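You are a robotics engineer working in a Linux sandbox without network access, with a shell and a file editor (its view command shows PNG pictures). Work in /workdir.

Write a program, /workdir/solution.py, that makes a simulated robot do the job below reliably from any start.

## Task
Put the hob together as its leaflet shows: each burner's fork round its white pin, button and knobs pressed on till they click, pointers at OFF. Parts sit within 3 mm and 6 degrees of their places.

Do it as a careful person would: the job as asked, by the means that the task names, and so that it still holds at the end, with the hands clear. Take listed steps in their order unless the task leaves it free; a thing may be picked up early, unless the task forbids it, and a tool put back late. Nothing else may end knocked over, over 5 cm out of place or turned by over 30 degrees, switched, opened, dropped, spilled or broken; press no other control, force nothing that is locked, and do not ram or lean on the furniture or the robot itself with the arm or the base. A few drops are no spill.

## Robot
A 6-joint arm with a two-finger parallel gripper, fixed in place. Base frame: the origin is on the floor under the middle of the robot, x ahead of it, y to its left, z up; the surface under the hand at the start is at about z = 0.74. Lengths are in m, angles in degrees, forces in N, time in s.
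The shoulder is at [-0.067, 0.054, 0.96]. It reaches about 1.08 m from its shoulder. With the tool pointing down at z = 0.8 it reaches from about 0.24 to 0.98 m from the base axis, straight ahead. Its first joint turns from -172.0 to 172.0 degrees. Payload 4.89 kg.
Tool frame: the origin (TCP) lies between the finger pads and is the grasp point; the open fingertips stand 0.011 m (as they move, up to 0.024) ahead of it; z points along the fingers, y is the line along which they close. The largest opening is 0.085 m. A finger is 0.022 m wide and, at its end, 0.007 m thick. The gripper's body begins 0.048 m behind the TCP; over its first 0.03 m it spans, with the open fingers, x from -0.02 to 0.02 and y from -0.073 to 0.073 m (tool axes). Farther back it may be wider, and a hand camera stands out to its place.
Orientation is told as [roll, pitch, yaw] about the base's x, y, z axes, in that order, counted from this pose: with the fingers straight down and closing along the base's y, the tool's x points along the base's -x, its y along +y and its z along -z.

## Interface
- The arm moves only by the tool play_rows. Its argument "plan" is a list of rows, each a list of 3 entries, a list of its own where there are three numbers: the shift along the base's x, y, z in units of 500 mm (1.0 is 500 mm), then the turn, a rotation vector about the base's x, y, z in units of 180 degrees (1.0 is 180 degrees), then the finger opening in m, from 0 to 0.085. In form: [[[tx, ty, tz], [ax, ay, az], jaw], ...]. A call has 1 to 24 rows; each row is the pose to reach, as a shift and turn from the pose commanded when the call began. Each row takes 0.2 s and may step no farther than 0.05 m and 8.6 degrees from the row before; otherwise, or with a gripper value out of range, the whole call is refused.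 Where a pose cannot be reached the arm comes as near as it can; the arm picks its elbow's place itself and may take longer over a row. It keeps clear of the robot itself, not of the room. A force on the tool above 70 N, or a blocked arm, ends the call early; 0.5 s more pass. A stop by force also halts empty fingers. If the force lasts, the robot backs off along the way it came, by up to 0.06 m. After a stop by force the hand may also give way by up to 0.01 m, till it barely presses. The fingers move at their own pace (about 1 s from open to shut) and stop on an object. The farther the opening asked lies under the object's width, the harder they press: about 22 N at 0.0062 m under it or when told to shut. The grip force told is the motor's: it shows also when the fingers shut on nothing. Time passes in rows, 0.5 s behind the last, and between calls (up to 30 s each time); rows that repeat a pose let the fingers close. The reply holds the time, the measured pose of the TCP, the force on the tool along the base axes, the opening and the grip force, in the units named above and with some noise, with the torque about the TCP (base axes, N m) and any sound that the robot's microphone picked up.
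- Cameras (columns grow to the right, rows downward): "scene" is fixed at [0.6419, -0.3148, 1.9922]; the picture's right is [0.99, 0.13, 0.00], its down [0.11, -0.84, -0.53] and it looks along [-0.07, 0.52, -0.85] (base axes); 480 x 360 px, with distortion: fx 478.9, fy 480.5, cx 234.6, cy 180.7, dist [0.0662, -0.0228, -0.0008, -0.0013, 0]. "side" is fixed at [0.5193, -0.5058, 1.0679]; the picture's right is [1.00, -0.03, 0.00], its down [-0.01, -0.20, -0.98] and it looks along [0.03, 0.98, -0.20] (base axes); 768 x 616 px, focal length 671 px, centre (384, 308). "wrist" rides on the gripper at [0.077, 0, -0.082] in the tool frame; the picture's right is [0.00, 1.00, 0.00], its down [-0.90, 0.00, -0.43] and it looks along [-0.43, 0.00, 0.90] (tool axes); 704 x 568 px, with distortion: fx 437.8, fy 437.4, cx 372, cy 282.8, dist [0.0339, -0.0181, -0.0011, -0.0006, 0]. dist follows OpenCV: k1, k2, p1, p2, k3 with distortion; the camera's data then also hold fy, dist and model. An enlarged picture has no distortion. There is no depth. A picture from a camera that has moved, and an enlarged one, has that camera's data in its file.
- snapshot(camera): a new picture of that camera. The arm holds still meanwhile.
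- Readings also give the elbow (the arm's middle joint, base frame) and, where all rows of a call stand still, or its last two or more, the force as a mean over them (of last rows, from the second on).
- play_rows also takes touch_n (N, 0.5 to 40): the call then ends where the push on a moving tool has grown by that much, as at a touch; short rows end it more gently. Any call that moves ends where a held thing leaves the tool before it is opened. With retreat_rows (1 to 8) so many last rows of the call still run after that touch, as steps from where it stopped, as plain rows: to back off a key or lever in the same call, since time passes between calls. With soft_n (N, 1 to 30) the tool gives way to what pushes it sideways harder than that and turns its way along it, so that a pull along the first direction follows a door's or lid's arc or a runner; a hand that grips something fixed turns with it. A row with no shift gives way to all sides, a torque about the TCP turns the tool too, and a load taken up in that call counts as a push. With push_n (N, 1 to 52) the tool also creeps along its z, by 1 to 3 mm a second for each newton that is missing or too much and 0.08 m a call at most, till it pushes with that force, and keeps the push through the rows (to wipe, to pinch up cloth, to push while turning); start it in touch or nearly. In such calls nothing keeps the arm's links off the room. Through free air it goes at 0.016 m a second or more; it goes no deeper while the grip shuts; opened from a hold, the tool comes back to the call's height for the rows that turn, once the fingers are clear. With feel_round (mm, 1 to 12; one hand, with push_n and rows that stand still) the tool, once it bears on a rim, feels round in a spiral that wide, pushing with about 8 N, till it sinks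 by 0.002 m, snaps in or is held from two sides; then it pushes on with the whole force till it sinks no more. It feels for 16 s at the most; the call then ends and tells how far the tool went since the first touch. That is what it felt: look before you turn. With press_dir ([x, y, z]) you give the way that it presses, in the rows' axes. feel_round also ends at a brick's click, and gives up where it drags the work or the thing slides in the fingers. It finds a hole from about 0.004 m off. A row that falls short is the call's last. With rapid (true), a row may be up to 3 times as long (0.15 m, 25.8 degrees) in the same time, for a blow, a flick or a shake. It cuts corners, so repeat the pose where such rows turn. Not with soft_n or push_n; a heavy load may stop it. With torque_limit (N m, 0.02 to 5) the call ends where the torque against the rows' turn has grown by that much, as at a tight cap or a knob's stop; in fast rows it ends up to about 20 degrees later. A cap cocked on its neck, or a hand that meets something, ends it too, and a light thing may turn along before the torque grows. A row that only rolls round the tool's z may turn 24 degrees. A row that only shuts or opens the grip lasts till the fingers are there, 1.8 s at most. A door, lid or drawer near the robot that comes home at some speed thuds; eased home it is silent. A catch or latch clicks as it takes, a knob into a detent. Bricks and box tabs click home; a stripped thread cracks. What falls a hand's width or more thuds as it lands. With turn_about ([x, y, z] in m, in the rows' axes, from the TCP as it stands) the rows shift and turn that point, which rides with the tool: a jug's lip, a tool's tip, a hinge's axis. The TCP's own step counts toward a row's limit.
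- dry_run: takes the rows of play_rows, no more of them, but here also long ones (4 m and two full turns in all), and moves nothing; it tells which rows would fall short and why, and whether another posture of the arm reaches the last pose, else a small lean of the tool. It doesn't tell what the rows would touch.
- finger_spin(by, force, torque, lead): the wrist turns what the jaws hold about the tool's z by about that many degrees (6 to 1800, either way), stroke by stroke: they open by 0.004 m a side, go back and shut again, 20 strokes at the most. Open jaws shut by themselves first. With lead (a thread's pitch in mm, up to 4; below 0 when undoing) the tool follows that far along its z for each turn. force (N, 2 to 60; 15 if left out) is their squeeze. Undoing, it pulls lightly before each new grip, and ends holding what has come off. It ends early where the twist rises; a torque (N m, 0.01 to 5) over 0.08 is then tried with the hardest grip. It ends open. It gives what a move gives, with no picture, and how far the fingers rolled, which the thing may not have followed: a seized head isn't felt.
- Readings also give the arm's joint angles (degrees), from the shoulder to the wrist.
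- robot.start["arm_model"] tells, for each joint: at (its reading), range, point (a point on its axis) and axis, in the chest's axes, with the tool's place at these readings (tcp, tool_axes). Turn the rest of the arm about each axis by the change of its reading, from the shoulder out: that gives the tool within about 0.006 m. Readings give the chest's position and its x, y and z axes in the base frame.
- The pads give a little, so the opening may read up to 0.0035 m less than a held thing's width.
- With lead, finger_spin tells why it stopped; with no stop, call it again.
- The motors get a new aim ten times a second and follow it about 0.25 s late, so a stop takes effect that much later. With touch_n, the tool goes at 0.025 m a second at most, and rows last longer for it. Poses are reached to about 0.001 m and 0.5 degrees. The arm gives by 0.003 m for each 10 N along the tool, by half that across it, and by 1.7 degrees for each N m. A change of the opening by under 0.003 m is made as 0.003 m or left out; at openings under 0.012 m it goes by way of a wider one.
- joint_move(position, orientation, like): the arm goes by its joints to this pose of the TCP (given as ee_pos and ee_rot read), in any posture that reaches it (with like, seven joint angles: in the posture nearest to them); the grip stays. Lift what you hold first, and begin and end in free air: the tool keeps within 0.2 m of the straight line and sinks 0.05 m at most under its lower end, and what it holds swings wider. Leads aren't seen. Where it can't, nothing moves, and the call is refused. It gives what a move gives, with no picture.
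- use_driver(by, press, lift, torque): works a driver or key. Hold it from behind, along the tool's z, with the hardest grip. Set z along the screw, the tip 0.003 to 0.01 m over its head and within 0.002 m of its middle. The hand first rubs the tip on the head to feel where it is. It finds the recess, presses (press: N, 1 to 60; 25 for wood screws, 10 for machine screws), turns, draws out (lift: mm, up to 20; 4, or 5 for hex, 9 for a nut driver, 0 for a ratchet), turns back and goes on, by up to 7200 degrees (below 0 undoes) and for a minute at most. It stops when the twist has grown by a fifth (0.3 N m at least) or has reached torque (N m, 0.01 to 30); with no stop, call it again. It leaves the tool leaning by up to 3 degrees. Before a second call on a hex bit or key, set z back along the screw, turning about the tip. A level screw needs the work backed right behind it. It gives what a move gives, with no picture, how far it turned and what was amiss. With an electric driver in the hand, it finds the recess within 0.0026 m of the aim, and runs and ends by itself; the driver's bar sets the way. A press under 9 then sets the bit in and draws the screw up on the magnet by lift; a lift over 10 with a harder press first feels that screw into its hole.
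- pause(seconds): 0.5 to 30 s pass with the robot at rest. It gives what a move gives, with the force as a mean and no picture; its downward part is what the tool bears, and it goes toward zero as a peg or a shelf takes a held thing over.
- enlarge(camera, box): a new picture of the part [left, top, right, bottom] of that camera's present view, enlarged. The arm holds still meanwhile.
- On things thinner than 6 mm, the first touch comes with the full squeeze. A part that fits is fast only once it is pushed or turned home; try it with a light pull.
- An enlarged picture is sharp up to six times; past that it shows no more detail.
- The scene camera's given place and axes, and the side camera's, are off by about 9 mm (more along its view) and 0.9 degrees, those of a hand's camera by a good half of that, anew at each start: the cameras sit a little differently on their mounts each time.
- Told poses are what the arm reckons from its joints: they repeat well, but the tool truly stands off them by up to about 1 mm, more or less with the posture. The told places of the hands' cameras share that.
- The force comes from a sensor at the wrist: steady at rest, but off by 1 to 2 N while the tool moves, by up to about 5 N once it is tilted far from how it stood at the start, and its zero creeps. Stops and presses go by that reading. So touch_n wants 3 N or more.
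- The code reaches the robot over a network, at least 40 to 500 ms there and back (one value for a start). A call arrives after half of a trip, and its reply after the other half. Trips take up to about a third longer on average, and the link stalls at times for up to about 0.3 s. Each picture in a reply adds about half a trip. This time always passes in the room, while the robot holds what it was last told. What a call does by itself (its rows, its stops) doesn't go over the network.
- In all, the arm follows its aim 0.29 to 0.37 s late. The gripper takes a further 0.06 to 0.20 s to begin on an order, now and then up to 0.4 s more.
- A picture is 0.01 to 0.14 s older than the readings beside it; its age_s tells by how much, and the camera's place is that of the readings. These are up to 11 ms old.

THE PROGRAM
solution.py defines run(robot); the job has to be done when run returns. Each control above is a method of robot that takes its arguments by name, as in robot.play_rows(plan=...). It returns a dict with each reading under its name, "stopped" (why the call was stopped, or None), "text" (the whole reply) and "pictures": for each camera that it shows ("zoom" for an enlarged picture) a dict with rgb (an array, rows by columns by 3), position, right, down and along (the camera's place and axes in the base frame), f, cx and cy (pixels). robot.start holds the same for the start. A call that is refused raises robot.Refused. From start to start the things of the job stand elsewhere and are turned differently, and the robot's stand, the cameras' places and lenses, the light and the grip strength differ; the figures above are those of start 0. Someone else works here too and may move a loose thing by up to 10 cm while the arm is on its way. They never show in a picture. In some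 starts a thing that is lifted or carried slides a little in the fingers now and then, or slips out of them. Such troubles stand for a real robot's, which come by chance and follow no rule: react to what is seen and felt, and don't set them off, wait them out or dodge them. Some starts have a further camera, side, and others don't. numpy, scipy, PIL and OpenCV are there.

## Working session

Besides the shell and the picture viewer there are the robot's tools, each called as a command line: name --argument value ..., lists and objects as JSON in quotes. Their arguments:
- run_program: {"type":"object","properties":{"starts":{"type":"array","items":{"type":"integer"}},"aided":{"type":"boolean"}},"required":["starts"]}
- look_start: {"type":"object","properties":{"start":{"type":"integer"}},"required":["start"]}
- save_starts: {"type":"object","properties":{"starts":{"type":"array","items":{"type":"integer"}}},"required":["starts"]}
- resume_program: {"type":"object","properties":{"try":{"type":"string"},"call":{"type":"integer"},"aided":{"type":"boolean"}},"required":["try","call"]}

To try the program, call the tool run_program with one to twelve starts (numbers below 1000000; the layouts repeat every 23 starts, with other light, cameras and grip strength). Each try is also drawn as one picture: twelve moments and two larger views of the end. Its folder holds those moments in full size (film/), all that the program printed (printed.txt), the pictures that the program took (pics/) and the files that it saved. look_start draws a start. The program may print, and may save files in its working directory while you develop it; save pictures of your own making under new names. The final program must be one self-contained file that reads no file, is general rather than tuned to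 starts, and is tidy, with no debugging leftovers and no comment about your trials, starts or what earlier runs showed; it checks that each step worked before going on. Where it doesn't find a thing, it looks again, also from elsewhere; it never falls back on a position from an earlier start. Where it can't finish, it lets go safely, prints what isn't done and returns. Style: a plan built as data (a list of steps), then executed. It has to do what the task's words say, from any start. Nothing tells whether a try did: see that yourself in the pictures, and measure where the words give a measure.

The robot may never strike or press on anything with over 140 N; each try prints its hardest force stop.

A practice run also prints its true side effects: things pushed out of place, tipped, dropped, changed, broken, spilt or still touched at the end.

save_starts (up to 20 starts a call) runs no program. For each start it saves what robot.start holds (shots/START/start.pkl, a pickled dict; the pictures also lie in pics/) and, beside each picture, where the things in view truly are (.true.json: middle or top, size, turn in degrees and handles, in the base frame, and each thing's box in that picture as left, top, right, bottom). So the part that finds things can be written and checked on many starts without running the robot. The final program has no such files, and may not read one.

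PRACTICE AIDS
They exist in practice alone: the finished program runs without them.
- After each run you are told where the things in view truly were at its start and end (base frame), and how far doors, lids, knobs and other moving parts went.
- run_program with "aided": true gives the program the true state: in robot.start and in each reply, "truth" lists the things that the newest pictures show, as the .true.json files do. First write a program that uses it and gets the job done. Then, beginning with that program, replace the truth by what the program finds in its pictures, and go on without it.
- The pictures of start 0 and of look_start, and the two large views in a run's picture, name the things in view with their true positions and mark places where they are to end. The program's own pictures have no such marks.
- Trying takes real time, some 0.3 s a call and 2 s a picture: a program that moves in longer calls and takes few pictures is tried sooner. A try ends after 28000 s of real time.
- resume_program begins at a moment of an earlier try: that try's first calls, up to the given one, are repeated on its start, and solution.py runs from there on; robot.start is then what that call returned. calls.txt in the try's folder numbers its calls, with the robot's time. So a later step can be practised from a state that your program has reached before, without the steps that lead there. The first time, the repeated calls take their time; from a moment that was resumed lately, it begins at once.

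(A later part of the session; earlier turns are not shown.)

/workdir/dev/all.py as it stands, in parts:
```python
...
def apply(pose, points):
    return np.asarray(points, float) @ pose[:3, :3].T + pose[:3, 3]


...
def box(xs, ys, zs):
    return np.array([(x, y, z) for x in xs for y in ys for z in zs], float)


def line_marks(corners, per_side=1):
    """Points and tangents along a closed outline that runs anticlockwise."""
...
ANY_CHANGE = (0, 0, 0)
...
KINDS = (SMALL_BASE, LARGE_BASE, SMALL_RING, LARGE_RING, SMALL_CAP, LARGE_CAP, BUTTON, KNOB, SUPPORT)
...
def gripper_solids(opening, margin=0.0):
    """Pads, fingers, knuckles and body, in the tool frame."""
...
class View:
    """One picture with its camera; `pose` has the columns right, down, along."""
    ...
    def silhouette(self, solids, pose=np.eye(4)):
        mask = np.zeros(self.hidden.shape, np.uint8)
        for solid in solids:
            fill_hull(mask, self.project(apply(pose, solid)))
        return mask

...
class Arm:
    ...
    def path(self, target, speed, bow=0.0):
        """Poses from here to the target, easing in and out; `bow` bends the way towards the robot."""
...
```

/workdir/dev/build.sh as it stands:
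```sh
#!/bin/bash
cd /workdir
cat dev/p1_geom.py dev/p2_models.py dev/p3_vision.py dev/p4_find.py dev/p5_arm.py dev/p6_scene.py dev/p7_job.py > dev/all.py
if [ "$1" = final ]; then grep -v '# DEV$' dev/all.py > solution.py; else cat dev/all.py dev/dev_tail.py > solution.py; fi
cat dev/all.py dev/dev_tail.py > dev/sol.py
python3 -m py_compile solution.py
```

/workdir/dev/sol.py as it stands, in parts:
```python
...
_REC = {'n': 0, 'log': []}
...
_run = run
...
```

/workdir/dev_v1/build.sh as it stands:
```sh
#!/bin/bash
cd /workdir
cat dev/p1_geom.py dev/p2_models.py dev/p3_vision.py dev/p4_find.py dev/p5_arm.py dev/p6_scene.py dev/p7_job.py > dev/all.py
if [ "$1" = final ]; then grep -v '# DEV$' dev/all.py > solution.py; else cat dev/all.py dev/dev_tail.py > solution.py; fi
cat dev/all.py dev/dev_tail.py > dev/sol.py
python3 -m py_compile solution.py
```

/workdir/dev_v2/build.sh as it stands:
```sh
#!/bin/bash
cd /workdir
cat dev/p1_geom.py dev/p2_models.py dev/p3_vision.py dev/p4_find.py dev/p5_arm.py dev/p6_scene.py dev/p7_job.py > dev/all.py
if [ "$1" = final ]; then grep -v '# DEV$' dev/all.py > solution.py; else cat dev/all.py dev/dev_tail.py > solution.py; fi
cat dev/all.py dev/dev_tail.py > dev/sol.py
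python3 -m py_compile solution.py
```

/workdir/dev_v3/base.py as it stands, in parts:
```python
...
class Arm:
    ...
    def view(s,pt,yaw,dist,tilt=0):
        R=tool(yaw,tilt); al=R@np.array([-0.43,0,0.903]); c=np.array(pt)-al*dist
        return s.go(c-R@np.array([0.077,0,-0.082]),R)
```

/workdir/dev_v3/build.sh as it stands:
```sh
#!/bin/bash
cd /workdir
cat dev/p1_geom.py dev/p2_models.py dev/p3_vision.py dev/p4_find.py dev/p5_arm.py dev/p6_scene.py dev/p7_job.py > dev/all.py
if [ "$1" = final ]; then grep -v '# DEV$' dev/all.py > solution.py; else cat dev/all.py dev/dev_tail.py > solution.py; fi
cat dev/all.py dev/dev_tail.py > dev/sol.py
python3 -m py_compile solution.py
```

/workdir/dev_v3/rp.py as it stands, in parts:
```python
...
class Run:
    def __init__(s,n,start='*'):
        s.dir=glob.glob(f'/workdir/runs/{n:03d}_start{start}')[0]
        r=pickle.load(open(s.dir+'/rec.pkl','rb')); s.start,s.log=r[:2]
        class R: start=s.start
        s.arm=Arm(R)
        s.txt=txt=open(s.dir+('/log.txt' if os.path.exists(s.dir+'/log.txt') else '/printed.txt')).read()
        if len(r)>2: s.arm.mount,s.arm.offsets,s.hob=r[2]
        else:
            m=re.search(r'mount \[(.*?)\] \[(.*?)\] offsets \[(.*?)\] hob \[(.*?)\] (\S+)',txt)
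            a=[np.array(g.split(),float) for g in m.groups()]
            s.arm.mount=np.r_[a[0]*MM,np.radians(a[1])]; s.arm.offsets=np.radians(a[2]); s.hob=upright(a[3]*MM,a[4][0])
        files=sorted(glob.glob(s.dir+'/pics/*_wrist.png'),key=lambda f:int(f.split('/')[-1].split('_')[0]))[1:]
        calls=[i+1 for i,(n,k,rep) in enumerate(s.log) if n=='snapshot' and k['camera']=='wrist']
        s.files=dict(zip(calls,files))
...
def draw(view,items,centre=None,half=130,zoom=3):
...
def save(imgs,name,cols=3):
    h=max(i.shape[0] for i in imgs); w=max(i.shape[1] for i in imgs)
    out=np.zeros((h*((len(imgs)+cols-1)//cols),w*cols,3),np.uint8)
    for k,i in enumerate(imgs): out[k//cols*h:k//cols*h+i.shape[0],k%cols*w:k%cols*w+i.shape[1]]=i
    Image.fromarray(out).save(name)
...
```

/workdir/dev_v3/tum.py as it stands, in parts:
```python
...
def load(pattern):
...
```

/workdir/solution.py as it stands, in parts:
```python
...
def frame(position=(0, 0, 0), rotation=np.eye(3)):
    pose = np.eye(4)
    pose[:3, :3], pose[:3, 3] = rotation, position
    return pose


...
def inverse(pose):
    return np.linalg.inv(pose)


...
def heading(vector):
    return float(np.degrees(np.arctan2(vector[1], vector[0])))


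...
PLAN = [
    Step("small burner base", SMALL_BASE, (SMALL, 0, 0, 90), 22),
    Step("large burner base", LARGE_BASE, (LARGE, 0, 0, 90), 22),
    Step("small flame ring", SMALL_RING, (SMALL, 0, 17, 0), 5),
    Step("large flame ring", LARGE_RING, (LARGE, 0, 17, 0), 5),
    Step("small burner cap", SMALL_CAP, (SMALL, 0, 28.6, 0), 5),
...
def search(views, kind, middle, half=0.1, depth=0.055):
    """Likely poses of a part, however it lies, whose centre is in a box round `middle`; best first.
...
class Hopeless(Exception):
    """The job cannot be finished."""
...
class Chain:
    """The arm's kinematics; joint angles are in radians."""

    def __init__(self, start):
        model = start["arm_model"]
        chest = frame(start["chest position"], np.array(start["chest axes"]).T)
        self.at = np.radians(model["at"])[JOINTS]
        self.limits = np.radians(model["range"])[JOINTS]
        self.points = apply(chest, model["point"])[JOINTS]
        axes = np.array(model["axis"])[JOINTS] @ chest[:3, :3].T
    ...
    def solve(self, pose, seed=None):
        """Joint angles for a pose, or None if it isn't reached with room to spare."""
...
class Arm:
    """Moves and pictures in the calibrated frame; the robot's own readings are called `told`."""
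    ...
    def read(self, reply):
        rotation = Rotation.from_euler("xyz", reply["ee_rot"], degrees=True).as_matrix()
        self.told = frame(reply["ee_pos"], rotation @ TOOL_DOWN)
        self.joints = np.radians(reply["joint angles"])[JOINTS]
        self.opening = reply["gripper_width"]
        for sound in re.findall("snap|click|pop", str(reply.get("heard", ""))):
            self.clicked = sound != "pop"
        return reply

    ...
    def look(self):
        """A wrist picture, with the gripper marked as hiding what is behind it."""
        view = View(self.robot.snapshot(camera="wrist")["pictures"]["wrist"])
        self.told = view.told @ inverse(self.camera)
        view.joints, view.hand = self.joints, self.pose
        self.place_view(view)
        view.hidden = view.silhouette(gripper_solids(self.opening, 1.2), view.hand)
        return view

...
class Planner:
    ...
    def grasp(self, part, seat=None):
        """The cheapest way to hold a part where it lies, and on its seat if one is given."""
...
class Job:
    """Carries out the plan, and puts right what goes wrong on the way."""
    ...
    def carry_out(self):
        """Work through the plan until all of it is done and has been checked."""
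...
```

View /tmp/a.png

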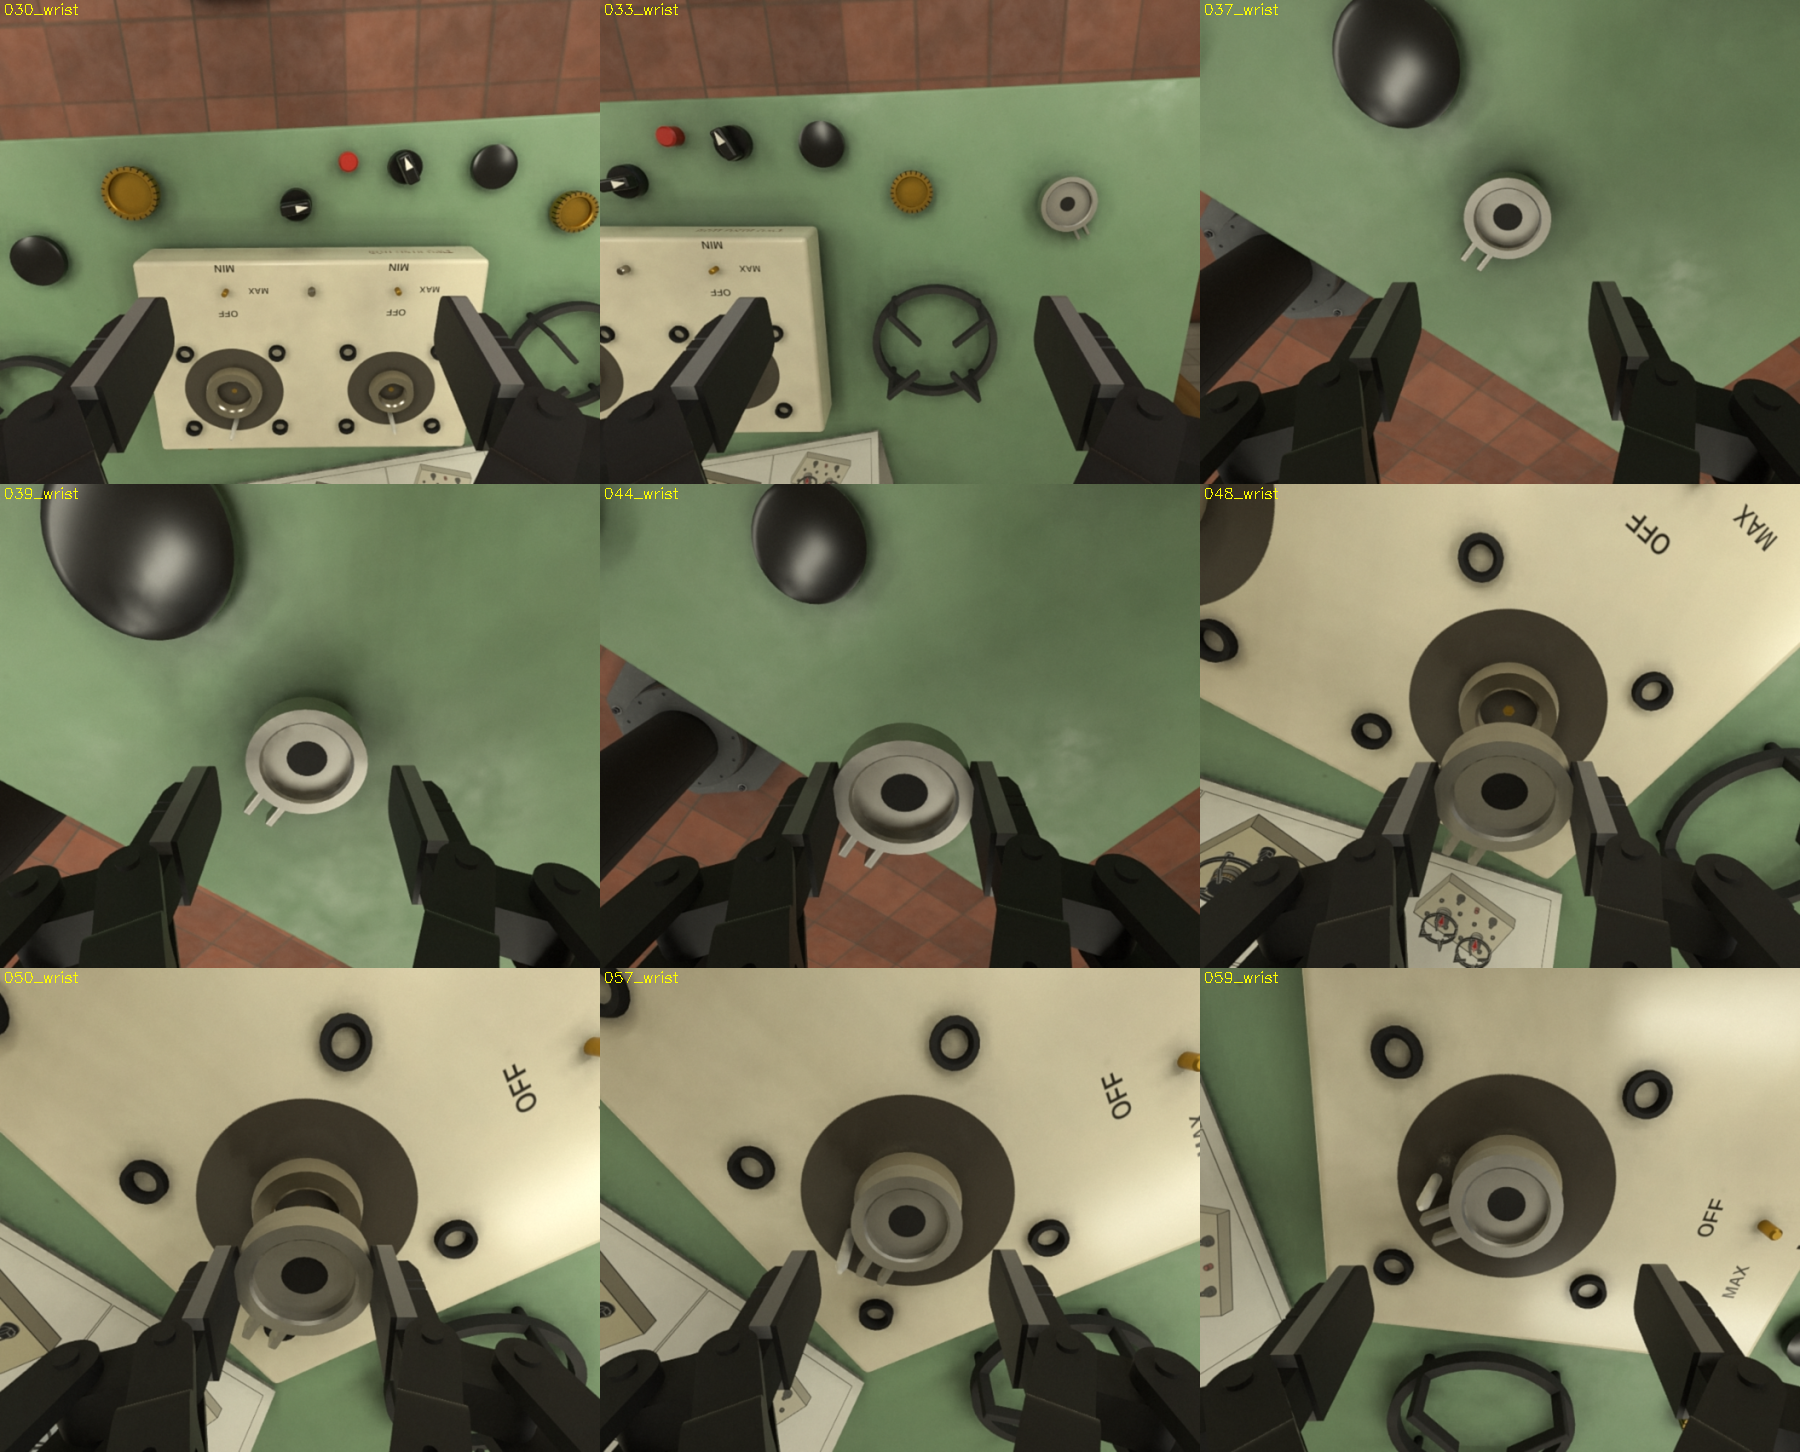

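View /tmp/b.png

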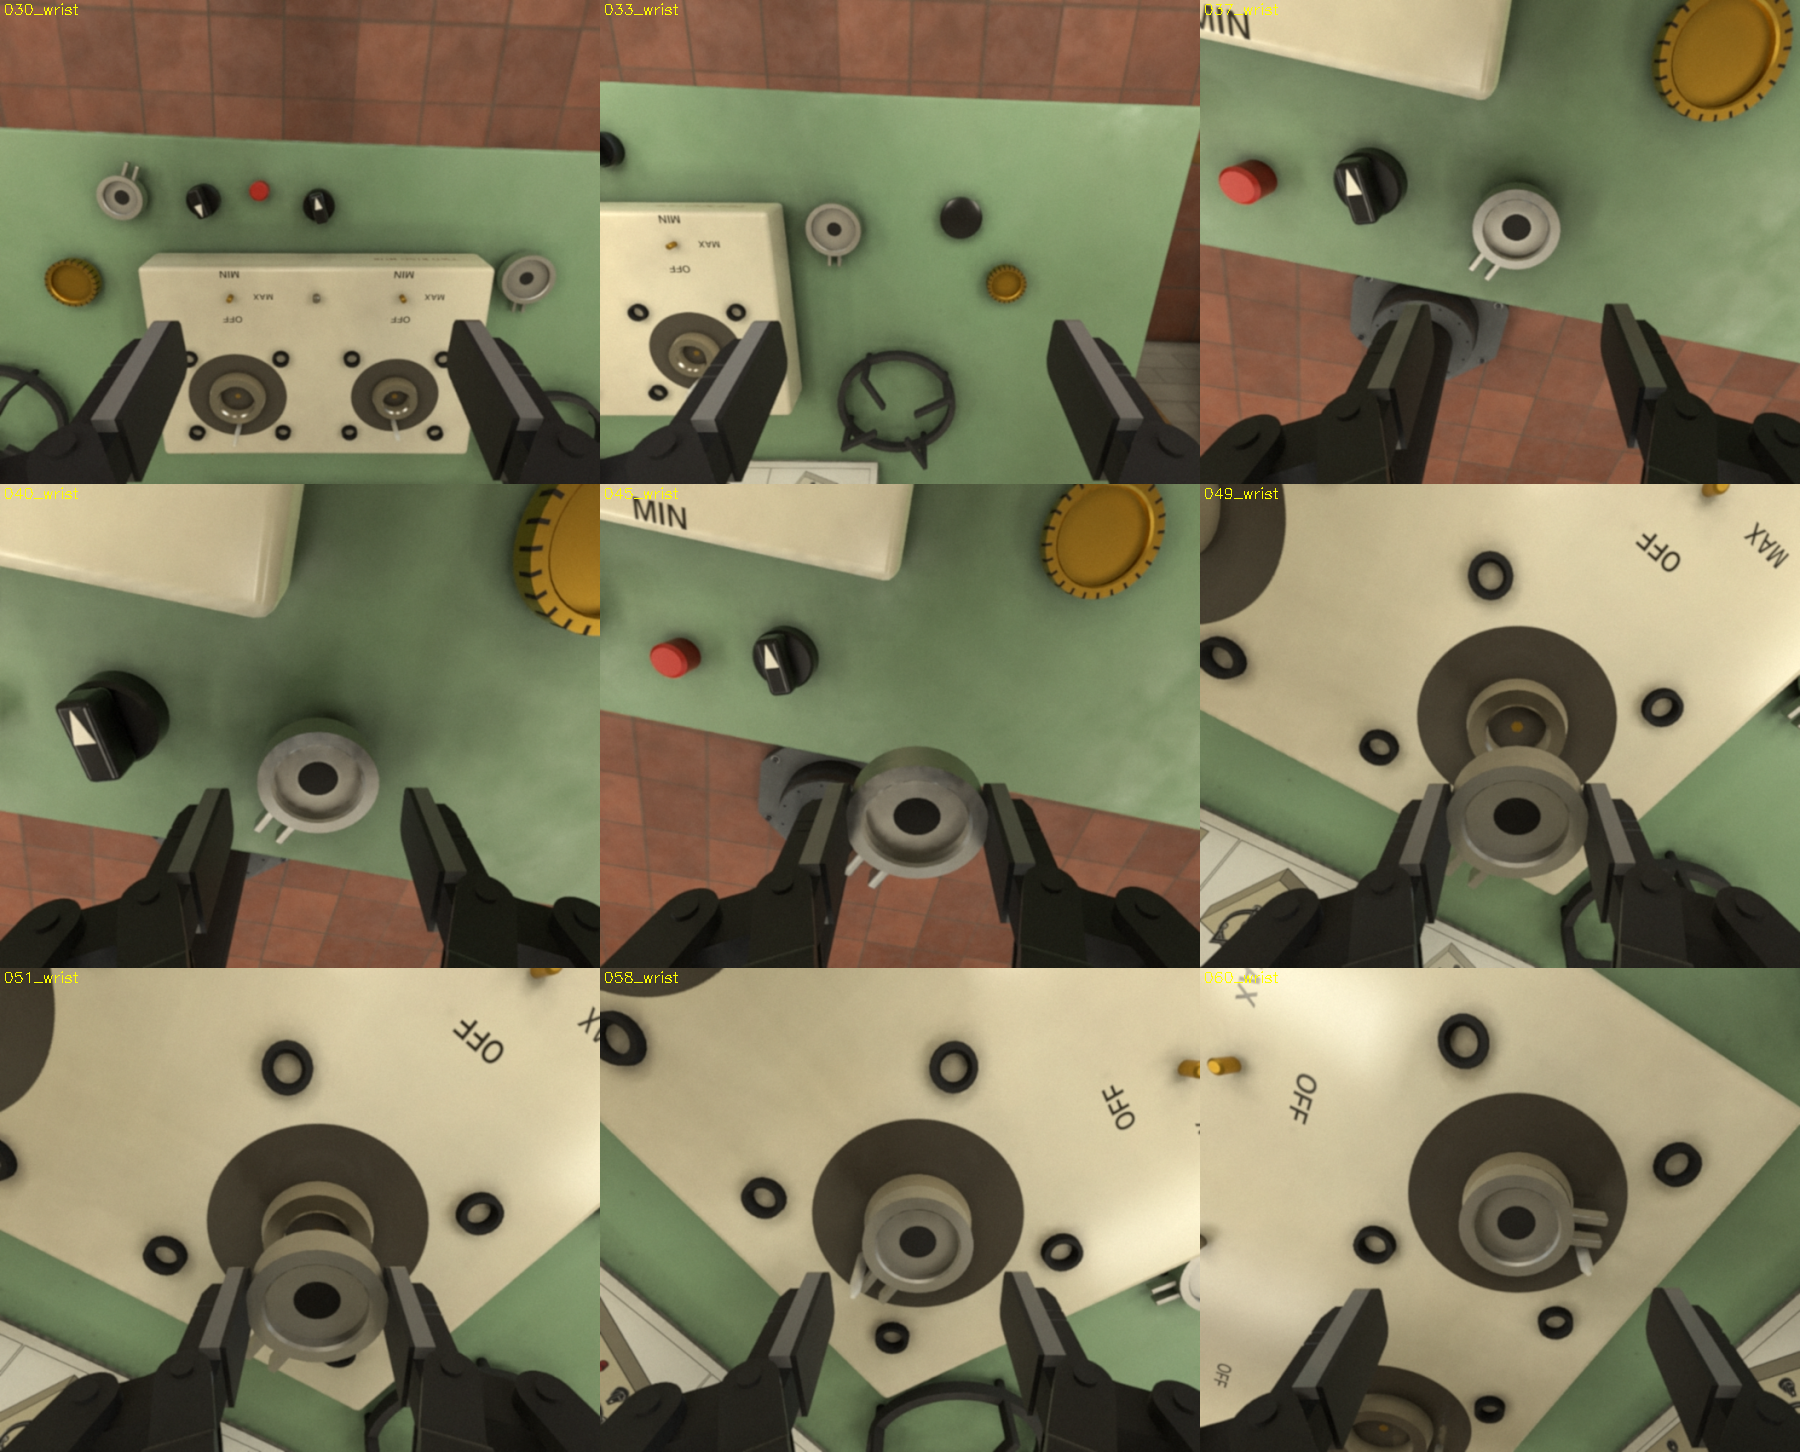

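```bash
cd /workdir; dev/build.sh; cat >> solution.py <<'E'


PLAN_ALL = list(PLAN)
_adv = Job.advance


def _adv2(job, step):
    if step is PLAN[2]:
        raise Hopeless("bases only")
    return _adv(job, step)


Job.advance = _adv2
E
grep -h "SLID\|  grip" runs/0{1[0-9],20,21}_*/log.txt | python3 -c "
import sys,re
for l in sys.stdin:
    m=re.search(r'd\((.*)\)',l); v=[float(x) for x in m.group(1).replace('|','').split()]
    if abs(v[5])>3.5: print(l.rstrip())
" | head -60
```

```text
[98]   grip 0.57 0.83 d(0.5 -0.3 -0.3 | -0.3 0.1 -4.3)
[178]   grip 0.57 0.83 d(0.3 -0.2 0.1 | -0.0 -0.1 -4.8)
[279]   grip 0.58 0.84 d(0.8 -0.6 0.1 | -0.1 -0.0 -6.7)
[55]   SLID 0.73 0.81 tool d(1.5 -0.1 -3.1 | 6.4 6.3 5.7)
[55]   grip 0.55 0.82 d(0.2 -0.3 0.2 | -0.1 0.2 15.3)
[103]   SLID 0.64 0.68 tool d(-2.2 0.7 -2.7 | -0.0 10.6 3.6)
[318]   grip 0.7 0.6 d(0.1 0.2 0.1 | -0.2 -0.3 20.5)
[56]   grip 0.91 0.84 d(-0.0 0.1 -0.3 | 0.1 0.1 3.7)
[39]   grip 0.95 0.84 d(0.1 0.1 -0.1 | 0.1 -0.1 6.2)
[234]   grip 0.86 0.77 d(0.4 0.0 0.1 | 0.3 0.1 3.8)
```

run_program --starts '[43,45]'

```text
start 43: the program ran to its end; ended at 163 s after 90 calls; force stops 0; side effects: none; picture: runs/023_start43/film.png
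truly, at the start (base frame, m): tabletop hob middle [0.436, 0.705, 0.783], turned -47.0 degrees; small burner base middle [0.598, 0.32, 0.751], turned 140.0 degrees; small flame ring middle [0.121, 0.799, 0.748], turned -136.0 degrees; small burner cap middle [0.147, 0.699, 0.747], turned 117.0 degrees; pan support middle [0.235, 0.942, 0.766], turned 131.0 degrees; large burner base middle [0.02, 0.935, 0.751], turned -16.0 degrees; large flame ring middle [0.425, 0.436, 0.748], turned -135.0 degrees; large burner cap middle [0.558, 0.403, 0.747], turned -164.0 degrees; pan support middle [0.73, 0.505, 0.766], turned 32.0 degrees; hob knob middle [0.209, 0.631, 0.753], turned 159.0 degrees; hob knob middle [0.318, 0.573, 0.753], turned 52.0 degrees; igniter button middle [0.246, 0.582, 0.748], turned 85.0 degrees
truly, at the end (base frame, m): tabletop hob middle [0.436, 0.705, 0.783], turned -47.0 degrees; small burner base middle [0.399, 0.792, 0.806], turned -47.0 degrees; small flame ring middle [0.121, 0.799, 0.748], turned -136.0 degrees; small burner cap middle [0.147, 0.699, 0.747], turned 117.0 degrees; pan support middle [0.235, 0.942, 0.766], turned 131.0 degrees; large burner base middle [0.519, 0.662, 0.806], turned -47.0 degrees; large flame ring middle [0.425, 0.436, 0.748], turned -135.0 degrees; large burner cap middle [0.558, 0.403, 0.747], turned -164.0 degrees; pan support middle [0.73, 0.505, 0.766], turned 32.0 degrees; hob knob middle [0.209, 0.631, 0.753], turned 159.0 degrees; hob knob middle [0.318, 0.573, 0.753], turned 52.0 degrees; igniter button middle [0.246, 0.582, 0.748], turned 85.0 degrees; hob leaflet middle [0.617, 0.94, 0.873], turned -36.0 degrees
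large burner base: the part left the fingers
Giving up (bases only).
Not done: small flame ring, large flame ring, small burner cap, large burner cap, igniter button, left knob, right knob, pan support of the small burner, pan support of the large burner
real 91 cpu 22

start 45: the program ran to its end; ended at 154 s after 84 calls; force stops 0; side effects: none; picture: runs/023_start45/film.png
truly, at the start (base frame, m): tabletop hob middle [0.527, 0.673, 0.783], turned -43.0 degrees; small burner base middle [0.537, 0.391, 0.751], turned 113.0 degrees; small flame ring middle [0.19, 0.936, 0.748], turned 28.0 degrees; small burner cap middle [0.178, 0.843, 0.747], turned -159.0 degrees; pan support middle [0.394, 0.969, 0.766], turned 121.0 degrees; large burner base middle [0.29, 0.763, 0.751], turned -46.0 degrees; large flame ring middle [0.664, 0.417, 0.748], turned -101.0 degrees; large burner cap middle [0.73, 0.303, 0.747], turned 73.0 degrees; pan support middle [0.874, 0.472, 0.766], turned 147.0 degrees; hob knob middle [0.4, 0.541, 0.753], turned 152.0 degrees; hob knob middle [0.488, 0.453, 0.753], turned -25.0 degrees; igniter button middle [0.435, 0.486, 0.748], turned 31.0 degrees
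truly, at the end (base frame, m): tabletop hob middle [0.527, 0.673, 0.783], turned -43.0 degrees; small burner base middle [0.484, 0.757, 0.806], turned -40.0 degrees; small flame ring middle [0.19, 0.936, 0.748], turned 28.0 degrees; small burner cap middle [0.178, 0.843, 0.747], turned -159.0 degrees; pan support middle [0.394, 0.969, 0.766], turned 121.0 degrees; large burner base middle [0.613, 0.637, 0.806], turned -43.0 degrees; large flame ring middle [0.664, 0.417, 0.748], turned -101.0 degrees; large burner cap middle [0.73, 0.303, 0.747], turned 73.0 degrees; pan support middle [0.874, 0.472, 0.766], turned 147.0 degrees; hob knob middle [0.4, 0.541, 0.753], turned 152.0 degrees; hob knob middle [0.488, 0.453, 0.753], turned -25.0 degrees; igniter button middle [0.435, 0.486, 0.748], turned 31.0 degrees; hob leaflet middle [0.706, 0.952, 0.873], turned -44.0 degrees
small burner base: the part left the fingers
Giving up (bases only).
Not done: small flame ring, large flame ring, small burner cap, large burner cap, igniter button, left knob, right knob, pan support of the small burner, pan support of the large burner
real 90 cpu 25
```

```bash
cd /workdir; cat > dev/collect.py <<'E'
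"""replay recorded runs with their own code; dump inputs of check_grip / sits / pick's close fit"""
import sys,pickle,glob,os,re,types,numpy as np
from PIL import Image
class End(BaseException): pass
def collect(d):
    r=pickle.load(open(d+'/rec.pkl','rb')); start,log=r[:2]
    files=sorted(glob.glob(d+'/pics/*_*.png'),key=lambda f:int(f.split('/')[-1].split('_')[0]))
    files={c:[f for f in files if f.endswith(c+'.png') and not f.split('/')[-1].startswith('000')] for c in ('wrist','scene')}
    m=types.ModuleType('m'); sys.modules['m']=m; exec(compile(open(d+'/solution.py').read(),d,'exec'),m.__dict__)
    m._REC['file']=open(os.devnull,'w'); m.print=lambda *a,**k:None
    st={'n':0,'wrist':0,'scene':0,'file':None}
    class R:
        class Refused(Exception): pass
        def __getattr__(s,name):
            def call(**kw):
                if st['n']>=len(log) or log[st['n']][0]!=name: raise End
                rep=dict(log[st['n']][2]); st['n']+=1
                if name=='snapshot':
                    c=kw['camera']; f=files[c][st[c]]; st[c]+=1; st['file']=f
                    rep['pictures']={c:dict(rep['pictures'][c],rgb=np.array(Image.open(f).convert('RGB')))}
                return rep
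            return call
    R.start=start
    out=[]
    look=m.Arm.look
    def look2(a):
        v=look(a); v.file=st['file']; v.n=st['n']; v.opening=a.opening; return v
    m.Arm.look=look2
    pack=lambda v:dict(file=v.file,n=v.n,pose=v.pose,hand=v.hand,opening=v.opening,focal=v.focal,centre=v.centre,dist=v.dist)
    cg,sits=m.Job.check_grip,m.Job.sits
    def cg2(j,view):
        e=dict(what='grip',run=d,kind=j.grasp.part.kind.name,view=pack(view),before=j.in_hand,width=j.grasp.grip.width,after=None); out.append(e)
        res=cg(j,view); e['after']=j.in_hand; return res
    def sits2(j,step,views,*a):
        res=sits(j,step,views,*a)
        out.append(dict(what='sits',run=d,step=m.PLAN.index(step),views=[pack(v) for v in views],hob=j.scene.hob,fitted=[m.PLAN.index(s) for s in j.scene.fitted],ok=res,args=a)); return res
    m.Job.check_grip,m.Job.sits=cg2,sits2
    try: m._run(R())
    except End: pass
    print(d,st['n'],len(log),len(out),flush=True)
    return out
for d in sys.argv[1:]:
    try: pickle.dump(collect(d),open('/tmp/ds/'+d.split('/')[-1]+'.pkl','wb'))
    except Exception as e: print(d,'failed',repr(e)[:200],flush=True)
E
mkdir -p /tmp/ds; ls runs | sed 's/_.*//' | uniq -c | tr '\n' ' '; grep -l "grip.* 15.3)\|grip.* 20.5)\|grip.* 6.2)\|grip.* -6.7)\|grip.* 3.7)\|grip.* 3.8)" runs/*/log.txt; grep -A22 "pick small burner base" runs/023_start45/log.txt | cut -c1-170; (ls -d runs/023_* runs/021_* runs/020_* | OMP_NUM_THREADS=1 xargs -P2 -n1 python3 dev/collect.py)
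```

```text
      1 003       1 004       1 005       1 006       1 007       1 008       1 009      12 010       2 011      12 012       1 013       1 014       1 015       4 016       2 017       6 018       3 019      12 020       3 021      12 022       2 023 runs/012_start23/log.txt
runs/016_start22/log.txt
runs/018_start6/log.txt
runs/020_start18/log.txt
runs/020_start32/log.txt
[25]  pick small burner base [542.87 394.3  740.23] lean 0 yaw -121 tilt 0 open 0.057999999999999996 cost 1.62
[28]   seen d(0.5 0.0 0.1 | 0.0 0.0 -0.5)
[30]   close 0.98 1.0 d(-0.0 0.1 0.0 | -0.0 -0.0 -0.2)
[32]   width 45.9
[33]     ! 65.8 None stopped in row 5: the held thing left the tool; th [0.5433, 0.394, 0.8373] 0.0149
[33] TROUBLE the part left the fingers
[33] small burner base
[44]   examine small burner base 0.72 [(425, 0.86, 1, [542.0, 395.0, 750.0]), (164, 0.55, 179, [541.0, 395.0, 759.0])]
[44] small burner base
[44]  pick small burner base [541.62 395.26 739.74] lean 1 yaw -118 tilt 0 open 0.057999999999999996 cost 1.58
[46]   seen d(-0.3 0.1 0.7 | -0.0 0.6 -6.2)
[48]   close 0.98 1.0 d(-0.3 -0.2 -0.1 | 0.0 0.0 -0.2)
[50]   width 45.9
[52]   grip 0.96 0.79 d(0.5 0.0 -0.3 | 0.2 0.3 0.1)
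[55]   grip 0.94 0.79 d(-0.0 -0.1 -0.0 | 0.0 -0.1 0.1)
[55]   hob 1.0 0.4 d(0.0 -0.2 0.4 | -0.0 0.0 0.0)
[57]   grip 0.86 0.79 d(-0.2 0.2 -0.2 | 0.1 0.2 0.1)
[59]   push 5 d(0.4 -0.0 0.7 | 0.1 -0.2 -0.0) [0.1 0.7 0.7] False
[64]   sits small burner base 2 0.85 1.0 d(0.1 -0.7 0.5 | -0.1 -0.2 2.9)
[64] large burner base
[64]  pick large burner base [284.81 758.03 740.47] lean 0 yaw 7 tilt 14 open 0.07 cost 1.69
[67]   seen d(-0.2 0.1 -0.2 | 0.0 0.0 0.2)
[69]   close 0.98 1.0 d(0.1 0.0 0.1 | 0.0 -0.0 -0.1)
[71]   width 58.1
[73]   grip 0.93 0.85 d(0.1 0.5 -0.1 | 0.3 -0.1 -0.0)
[75]   grip 0.89 0.85 d(0.1 0.0 -0.1 | 0.1 -0.0 0.2)
[75]   hob 1.0 0.27 d(-0.0 -0.3 0.3 | 0.0 -0.0 0.0)
[77]   grip 0.84 0.85 d(0.1 0.0 -0.1 | 0.1 0.0 -0.2)
[79]   push 5 d(0.4 0.4 0.2 | 0.2 -0.3 0.1) [ 0.6 -0.7  0.3] False
[84]   sits large burner base 2 0.78 1.0 d(-0.0 -0.2 0.7 | 0.1 -0.2 0.4)
[84] small flame ring
runs/020_start18 273 273 53
runs/020_start23 301 301 57
runs/020_start26 285 285 53
runs/020_start27 260 260 51
runs/020_start28 267 267 51
runs/020_start29 247 247 51
runs/020_start30 271 271 53
runs/020_start31 249 249 51
runs/020_start33 248 248 51
runs/020_start32 289 289 52
runs/020_start34 255 255 51
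runs/020_start35 275 275 54
runs/021_start27 286 286 49
runs/021_start8 253 253 43
runs/021_start30 319 319 51
runs/023_start43 90 90 9
runs/023_start45 84 84 8
```

```bash
cd /workdir; (ls -d runs/012_* runs/016_* runs/018_* runs/019_* runs/010_* | OMP_NUM_THREADS=1 timeout 560 xargs -P2 -n1 python3 dev/collect.py) 2>&1 | tail -40; for f in 012_start23 016_start22 018_start6 020_start18 020_start32; do echo == $f; grep -B4 -A5 "grip.* 15.3)\|grip.* 20.5)\|grip.* 6.2)\|grip.* -6.7)\|grip.* 3.7)\|grip.* 3.8)" runs/$f/log.txt | cut -c1-140; done
```

```text
runs/010_start1 failed AttributeError("type object 'Job' has no attribute 'sits'")
runs/010_start0 failed AttributeError("type object 'Job' has no attribute 'sits'")
runs/010_start10 failed AttributeError("type object 'Job' has no attribute 'sits'")
runs/010_start11 failed AttributeError("type object 'Job' has no attribute 'sits'")
runs/010_start12 failed AttributeError("type object 'Job' has no attribute 'sits'")
runs/010_start2 failed AttributeError("type object 'Job' has no attribute 'sits'")
runs/010_start4 failed AttributeError("type object 'Job' has no attribute 'sits'")
runs/010_start5 failed AttributeError("type object 'Job' has no attribute 'sits'")
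runs/010_start6 failed AttributeError("type object 'Job' has no attribute 'sits'")
runs/010_start7 failed AttributeError("type object 'Job' has no attribute 'sits'")
runs/010_start8 failed AttributeError("type object 'Job' has no attribute 'sits'")
runs/010_start9 failed AttributeError("type object 'Job' has no attribute 'sits'")
runs/012_start14 258 258 51
runs/012_start15 252 252 53
runs/012_start16 254 254 51
runs/012_start17 255 255 51
runs/012_start19 269 269 53
runs/012_start20 250 250 51
runs/012_start21 258 258 51
runs/012_start22 251 251 51
runs/012_start18 323 323 14
runs/012_start24 244 244 51
runs/012_start25 250 250 51
runs/016_start15 failed FileNotFoundError(2, 'No such file or directory')
runs/016_start20 failed FileNotFoundError(2, 'No such file or directory')
runs/016_start21 failed FileNotFoundError(2, 'No such file or directory')
runs/016_start22 failed FileNotFoundError(2, 'No such file or directory')
== 012_start23
[271]  pick small burner base [593.53 179.03 729.73] lean 0 yaw 55 tilt 0 open 0.057999999999999996 cost 0.14
[273]   seen d(0.0 0.0 0.0 | 0.0 0.0 0.0)
[275]   close 0.58 1.0 d(-0.1 -0.0 0.1 | -0.2 0.0 2.0)
[277]   width 45.6
[279]   grip 0.58 0.84 d(0.8 -0.6 0.1 | -0.1 -0.0 -6.7)
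[279]  aside small burner base [593.62 179.39 739.38] -90
== 016_start22
[47]  pick large burner base [284.9  758.51 739.19] lean 0 yaw 24 tilt 42 open 0.07 cost 0.32
[49]   seen d(-0.1 -0.3 -0.0 | -0.0 -0.0 -0.3)
[51]   close 0.84 1.0 d(0.2 -0.0 0.2 | 0.1 -0.1 -0.1)
[53]   width 58.0
[55]   grip 0.55 0.82 d(0.2 -0.3 0.2 | -0.1 0.2 15.3)
[58]   release -70 0.03 112 [0.64 0.35 0.74] 3.2655950187867666
[68]   truth {'name': 'large burner base', 'centre': [0.617, 0.252, 0.751], 'size': [0.058, 0.072, 0.022], 'yaw': 88.0, 'tilt': 0, 'foot_top
[68] TUMBLE small flame ring 0.6000137120389191
[68]  pick small flame ring [189.75 936.81 739.16] lean 0 yaw 73 tilt 42 open 0.055999999999999994 cost 0.6
[71]   seen d(-0.0 -0.7 0.2 | -0.0 -0.0 0.0)
== 018_start6
[310]  pick knob [232.84 612.11 738.66] lean 0 yaw -212 tilt 0 open 0.0247 cost 0.43
[312]   seen d(-0.0 0.6 0.4 | -0.1 -0.0 18.1)
[314]   close 0.89 0.92 d(0.5 -0.0 0.1 | 0.0 -0.1 0.4)
[316]   width 13.2
[318]   grip 0.7 0.6 d(0.1 0.2 0.1 | -0.2 -0.3 20.5)
[319] DROP at [241.89 614.06 892.51]
[320] TROUBLE injected
[320] left knob
[329]   examine knob 0.7 [(285, 0.8, 0.92, 1, [243.0, 617.0, 752.0])]
[329] left knob
== 020_start18
[50]   width 58.1
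[52]   grip 0.9 0.84 d(-0.2 -0.4 -0.2 | 0.1 0.0 0.1)
[54]   grip 0.93 0.85 d(-0.1 -0.6 -0.8 | -1.0 -0.1 2.7)
[54]   hob 0.99 0.53 d(-0.0 -0.3 0.1 | 0.0 0.0 0.0)
[56]   grip 0.91 0.84 d(-0.0 0.1 -0.3 | 0.1 0.1 3.7)
[58]   push 5 d(-0.6 -0.3 0.6 | -0.1 -0.3 0.0) [0.1 0.2 1.7] False
[63]   sits large burner base 2 0.9 1.0 d(-0.5 0.0 0.6 | -0.2 -0.0 0.3)
[63] small flame ring
[63]  pick small flame ring [ 56.94 846.79 740.72] lean 0 yaw 76 tilt 0 open 0.055999999999999994 cost 0.0
[65]   seen d(0.7 0.4 0.6 | 0.0 -0.0 -0.0)
== 020_start32
[32]   width 46.0
[34]   grip 0.99 0.79 d(-0.0 -0.4 -0.1 | -0.1 -0.0 -0.2)
[37]   grip 0.95 0.76 d(-0.0 -0.3 -0.7 | -0.8 -0.1 -2.3)
[37]   hob 1.0 0.39 d(-0.3 -0.1 -0.0 | 0.0 0.0 -0.0)
[39]   grip 0.95 0.84 d(0.1 0.1 -0.1 | 0.1 -0.1 6.2)
[41]   push 5 d(0.6 0.5 -0.2 | 0.2 0.2 -0.2) [-0.5  0.2  0.8] False
[46]   sits small burner base 2 0.95 1.0 d(0.2 -0.4 0.4 | -0.4 -0.1 -0.1)
[46] large burner base
[46]  pick large burner base [ -5.03 927.8  739.62] lean 0 yaw -44 tilt 14 open 0.07 cost 2.29
[49]   seen d(-0.0 -0.4 -0.5 | 0.0 0.0 -0.2)
--
[225]   seen d(0.6 -0.2 -0.2 | -0.0 -0.0 -0.5)
[227]   close 0.87 1.0 d(-0.2 0.3 -0.1 | -0.1 0.1 0.1)
[229]   width 35.2
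[231]   grip 0.88 0.78 d(-0.3 0.2 0.3 | -0.2 0.3 -0.6)
[234]   grip 0.86 0.77 d(0.4 0.0 0.1 | 0.3 0.1 3.8)
[234]   hob 1.0 0.24 d(0.4 0.0 -0.1 | 0.0 -0.0 0.0)
[236]   grip 0.86 0.77 d(0.0 -0.0 -0.0 | 0.0 -0.1 -0.0)
[238]   push 5 d(0.0 -0.2 2.1 | -0.2 -0.2 -0.1) [ 0.2 -0.3  2.1] False
[239]     ! 396.5 snap stopped in row 5: the force on the tool changed by [0.3893, 0.5701, 0.8223] 0.0348
[239]   push 12 d(0.1 -0.1 0.9 | -0.0 -0.0 -0.2) [ 3.1 -0.5 -1.7] True
```

```bash
cd /workdir; pkill -f collect.py; cat > dev/collect_final.py <<'E'
"""pseudo replay of the first base of a run of the final build, from its pictures alone"""
import sys,pickle,glob,os,json,types,numpy as np
from PIL import Image
class End(BaseException): pass
def collect(s):
    d=f'runs/022_start{s}'
    start,log,_=pickle.load(open(f'runs/023_start{s}/rec.pkl','rb'))
    m=types.ModuleType('m'); sys.modules['m']=m; exec(compile(open(d+'/solution.py').read(),d,'exec'),m.__dict__)
    files=sorted(glob.glob(d+'/pics/*_wrist.png'))[1:]
    st={'n':0,'wrist':0}
    out=[]
    class R:
        class Refused(Exception): pass
        def snapshot(s,camera):
            st['n']+=1
            if camera=='scene': f=d+'/pics/001_scene.png'
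            else: f=files[st['wrist']]; st['wrist']+=1
            st['file']=f
            j=json.load(open(f[:-4]+'.json')); 
            if st['n']==1: print(j)
            return {'pictures':{camera:dict(j,rgb=np.array(Image.open(f).convert('RGB')))}}
        def play_rows(s,plan,**kw):
            st['n']+=1; a=job.arm; t,r,jaw=plan[-1]
            p=m.frame(a.told[:3,3]+0.5*np.array(t),m.Rotation.from_rotvec(np.pi*np.array(r)).as_matrix()@a.told[:3,:3])
            q=a.joints
            for t,r,_ in plan:
                z=a.chain.solve(m.frame(a.told[:3,3]+0.5*np.array(t),m.Rotation.from_rotvec(np.pi*np.array(r)).as_matrix()@a.told[:3,:3]),q); q=q if z is None else z
            return {'ee_pos':p[:3,3],'ee_rot':m.Rotation.from_matrix(p[:3,:3]@m.TOOL_DOWN).as_euler('xyz',degrees=True),'joint angles':np.insert(np.degrees(q),2,0),'gripper_width':jaw or 0.0459,'text':'','stopped':None}
    R.start=start
    look=m.Arm.look
    def look2(a):
        v=look(a); v.file=st['file']; v.n=st['n']; v.opening=a.opening; return v
    m.Arm.look=look2
    pack=lambda v:dict(file=v.file,n=v.n,pose=v.pose,hand=v.hand,opening=v.opening,focal=v.focal,centre=v.centre,dist=v.dist)
    cg,sits=m.Job.check_grip,m.Job.sits
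    def cg2(j,view):
        e=dict(what='grip',run=d,kind=j.grasp.part.kind.name,view=pack(view),before=j.in_hand,width=j.grasp.grip.width,after=None); out.append(e)
        res=cg(j,view); e['after']=j.in_hand; print(view.file,'turn',m.heading((m.inverse(e['before'])@e['after'])[:,0])); return res
    def sits2(j,step,views,*a):
        res=sits(j,step,views,*a); print('sits',res,[v.file for v in views])
        out.append(dict(what='sits',run=d,step=m.PLAN.index(step),views=[pack(v) for v in views],hob=j.scene.hob,fitted=[m.PLAN.index(s) for s in j.scene.fitted],ok=res,args=a)); raise End
    m.Job.check_grip,m.Job.sits=cg2,sits2
    job=m.Job(R())
    try: job.carry_out()
    except End: pass
    pickle.dump(out,open(f'/tmp/ds/022_start{s}.pkl','wb'))
for s in sys.argv[1:]: collect(s)
E
timeout 300 python3 dev/collect_final.py 43 45
```

```text
{'position': [0.7283, 0.0572, 1.6375], 'right': [0.8468, 0.5319, 0.0], 'down': [0.4282, -0.6817, -0.5932], 'along': [-0.3155, 0.5023, -0.8051], 'f': 409.5, 'cx': 234.6, 'cy': 180.7, 'fy': 410.8, 'dist': [0.0662, -0.0228, -0.0008, -0.0013, 0], 'model': 'radial', 'age_s': 0.119}
runs/022_start43/pics/044_wrist.png turn 4.57437876351201
runs/022_start43/pics/048_wrist.png turn -16.341477191857187
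runs/022_start43/pics/050_wrist.png turn -18.188568687543363
sits True ['runs/022_start43/pics/057_wrist.png', 'runs/022_start43/pics/059_wrist.png']
{'position': [0.6565, -0.2528, 1.438], 'right': [0.9875, 0.1577, 0.0], 'down': [0.0928, -0.5809, -0.8087], 'along': [-0.1276, 0.7986, -0.5882], 'f': 379.9, 'cx': 234.6, 'cy': 180.7, 'fy': 381.1, 'dist': [0.0662, -0.0228, -0.0008, -0.0013, 0], 'model': 'radial', 'age_s': 0.03}
runs/022_start45/pics/045_wrist.png turn -0.36884651541389835
runs/022_start45/pics/049_wrist.png turn 0.49821182254669
runs/022_start45/pics/051_wrist.png turn 0.182302675869343
sits True ['runs/022_start45/pics/058_wrist.png', 'runs/022_start45/pics/060_wrist.png']
```

```bash
cd /workdir; cat > dev/ds.py <<'E'
import sys,pickle,glob; sys.path.insert(0,'/workdir/dev')
from rp import *
def load(pat='*'):
    return [e for f in sorted(glob.glob(f'/tmp/ds/{pat}.pkl')) for e in pickle.load(open(f,'rb'))]
KIND={k.name:k for k in KINDS}
def mk(p):
    v=View.__new__(View); v.rgb=np.array(Image.open('/workdir/'+p['file']).convert('RGB')).astype(np.float32)
    v.focal,v.centre,v.dist,v.pose,v.hand=p['focal'],p['centre'],p['dist'],p['pose'],p['hand']
    v.hidden=np.zeros(v.rgb.shape[:2],np.uint8); v.hidden=v.silhouette(gripper_solids(p['opening'],1.2),v.hand); return v
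def prong_shapes(r):
    tops,prongs=[],[]
    for a,b in ((3.85,7),(-7,-3.85)):
        p,t=line_marks([(r+2,a,16.5),(r+13.7,a,16.5),(r+13.7,b,16.5),(r+2,b,16.5)],7)
        keep=p[:,0]>r+2.1; tops.append(((p[keep],t[keep]),ANY_CHANGE)); prongs.append(box((r-2,r+13.7),(a,b),(9,16.5)))
    return tops,prongs
E
cat > /tmp/t1.py <<'E'
import sys; sys.path.insert(0,'/workdir/dev')
from ds import *
ims=[]
for e in load('022*')+load('023_start45')[:5]:
    if e['what']!='grip': continue
    k=KIND[e['kind']]; v=mk(e['view']); pose=v.hand@(e['after'] if e['after'] is not None else e['before'])
    ims.append(draw(v,[(k.near,pose),(k.whole,v.hand@e['before'])],apply(pose,(0.02,0,0.015)),half=70,zoom=4))
save(ims[:9],'/tmp/a.png',3)
E
python3 /tmp/t1.py
```

```text
(no output)
```

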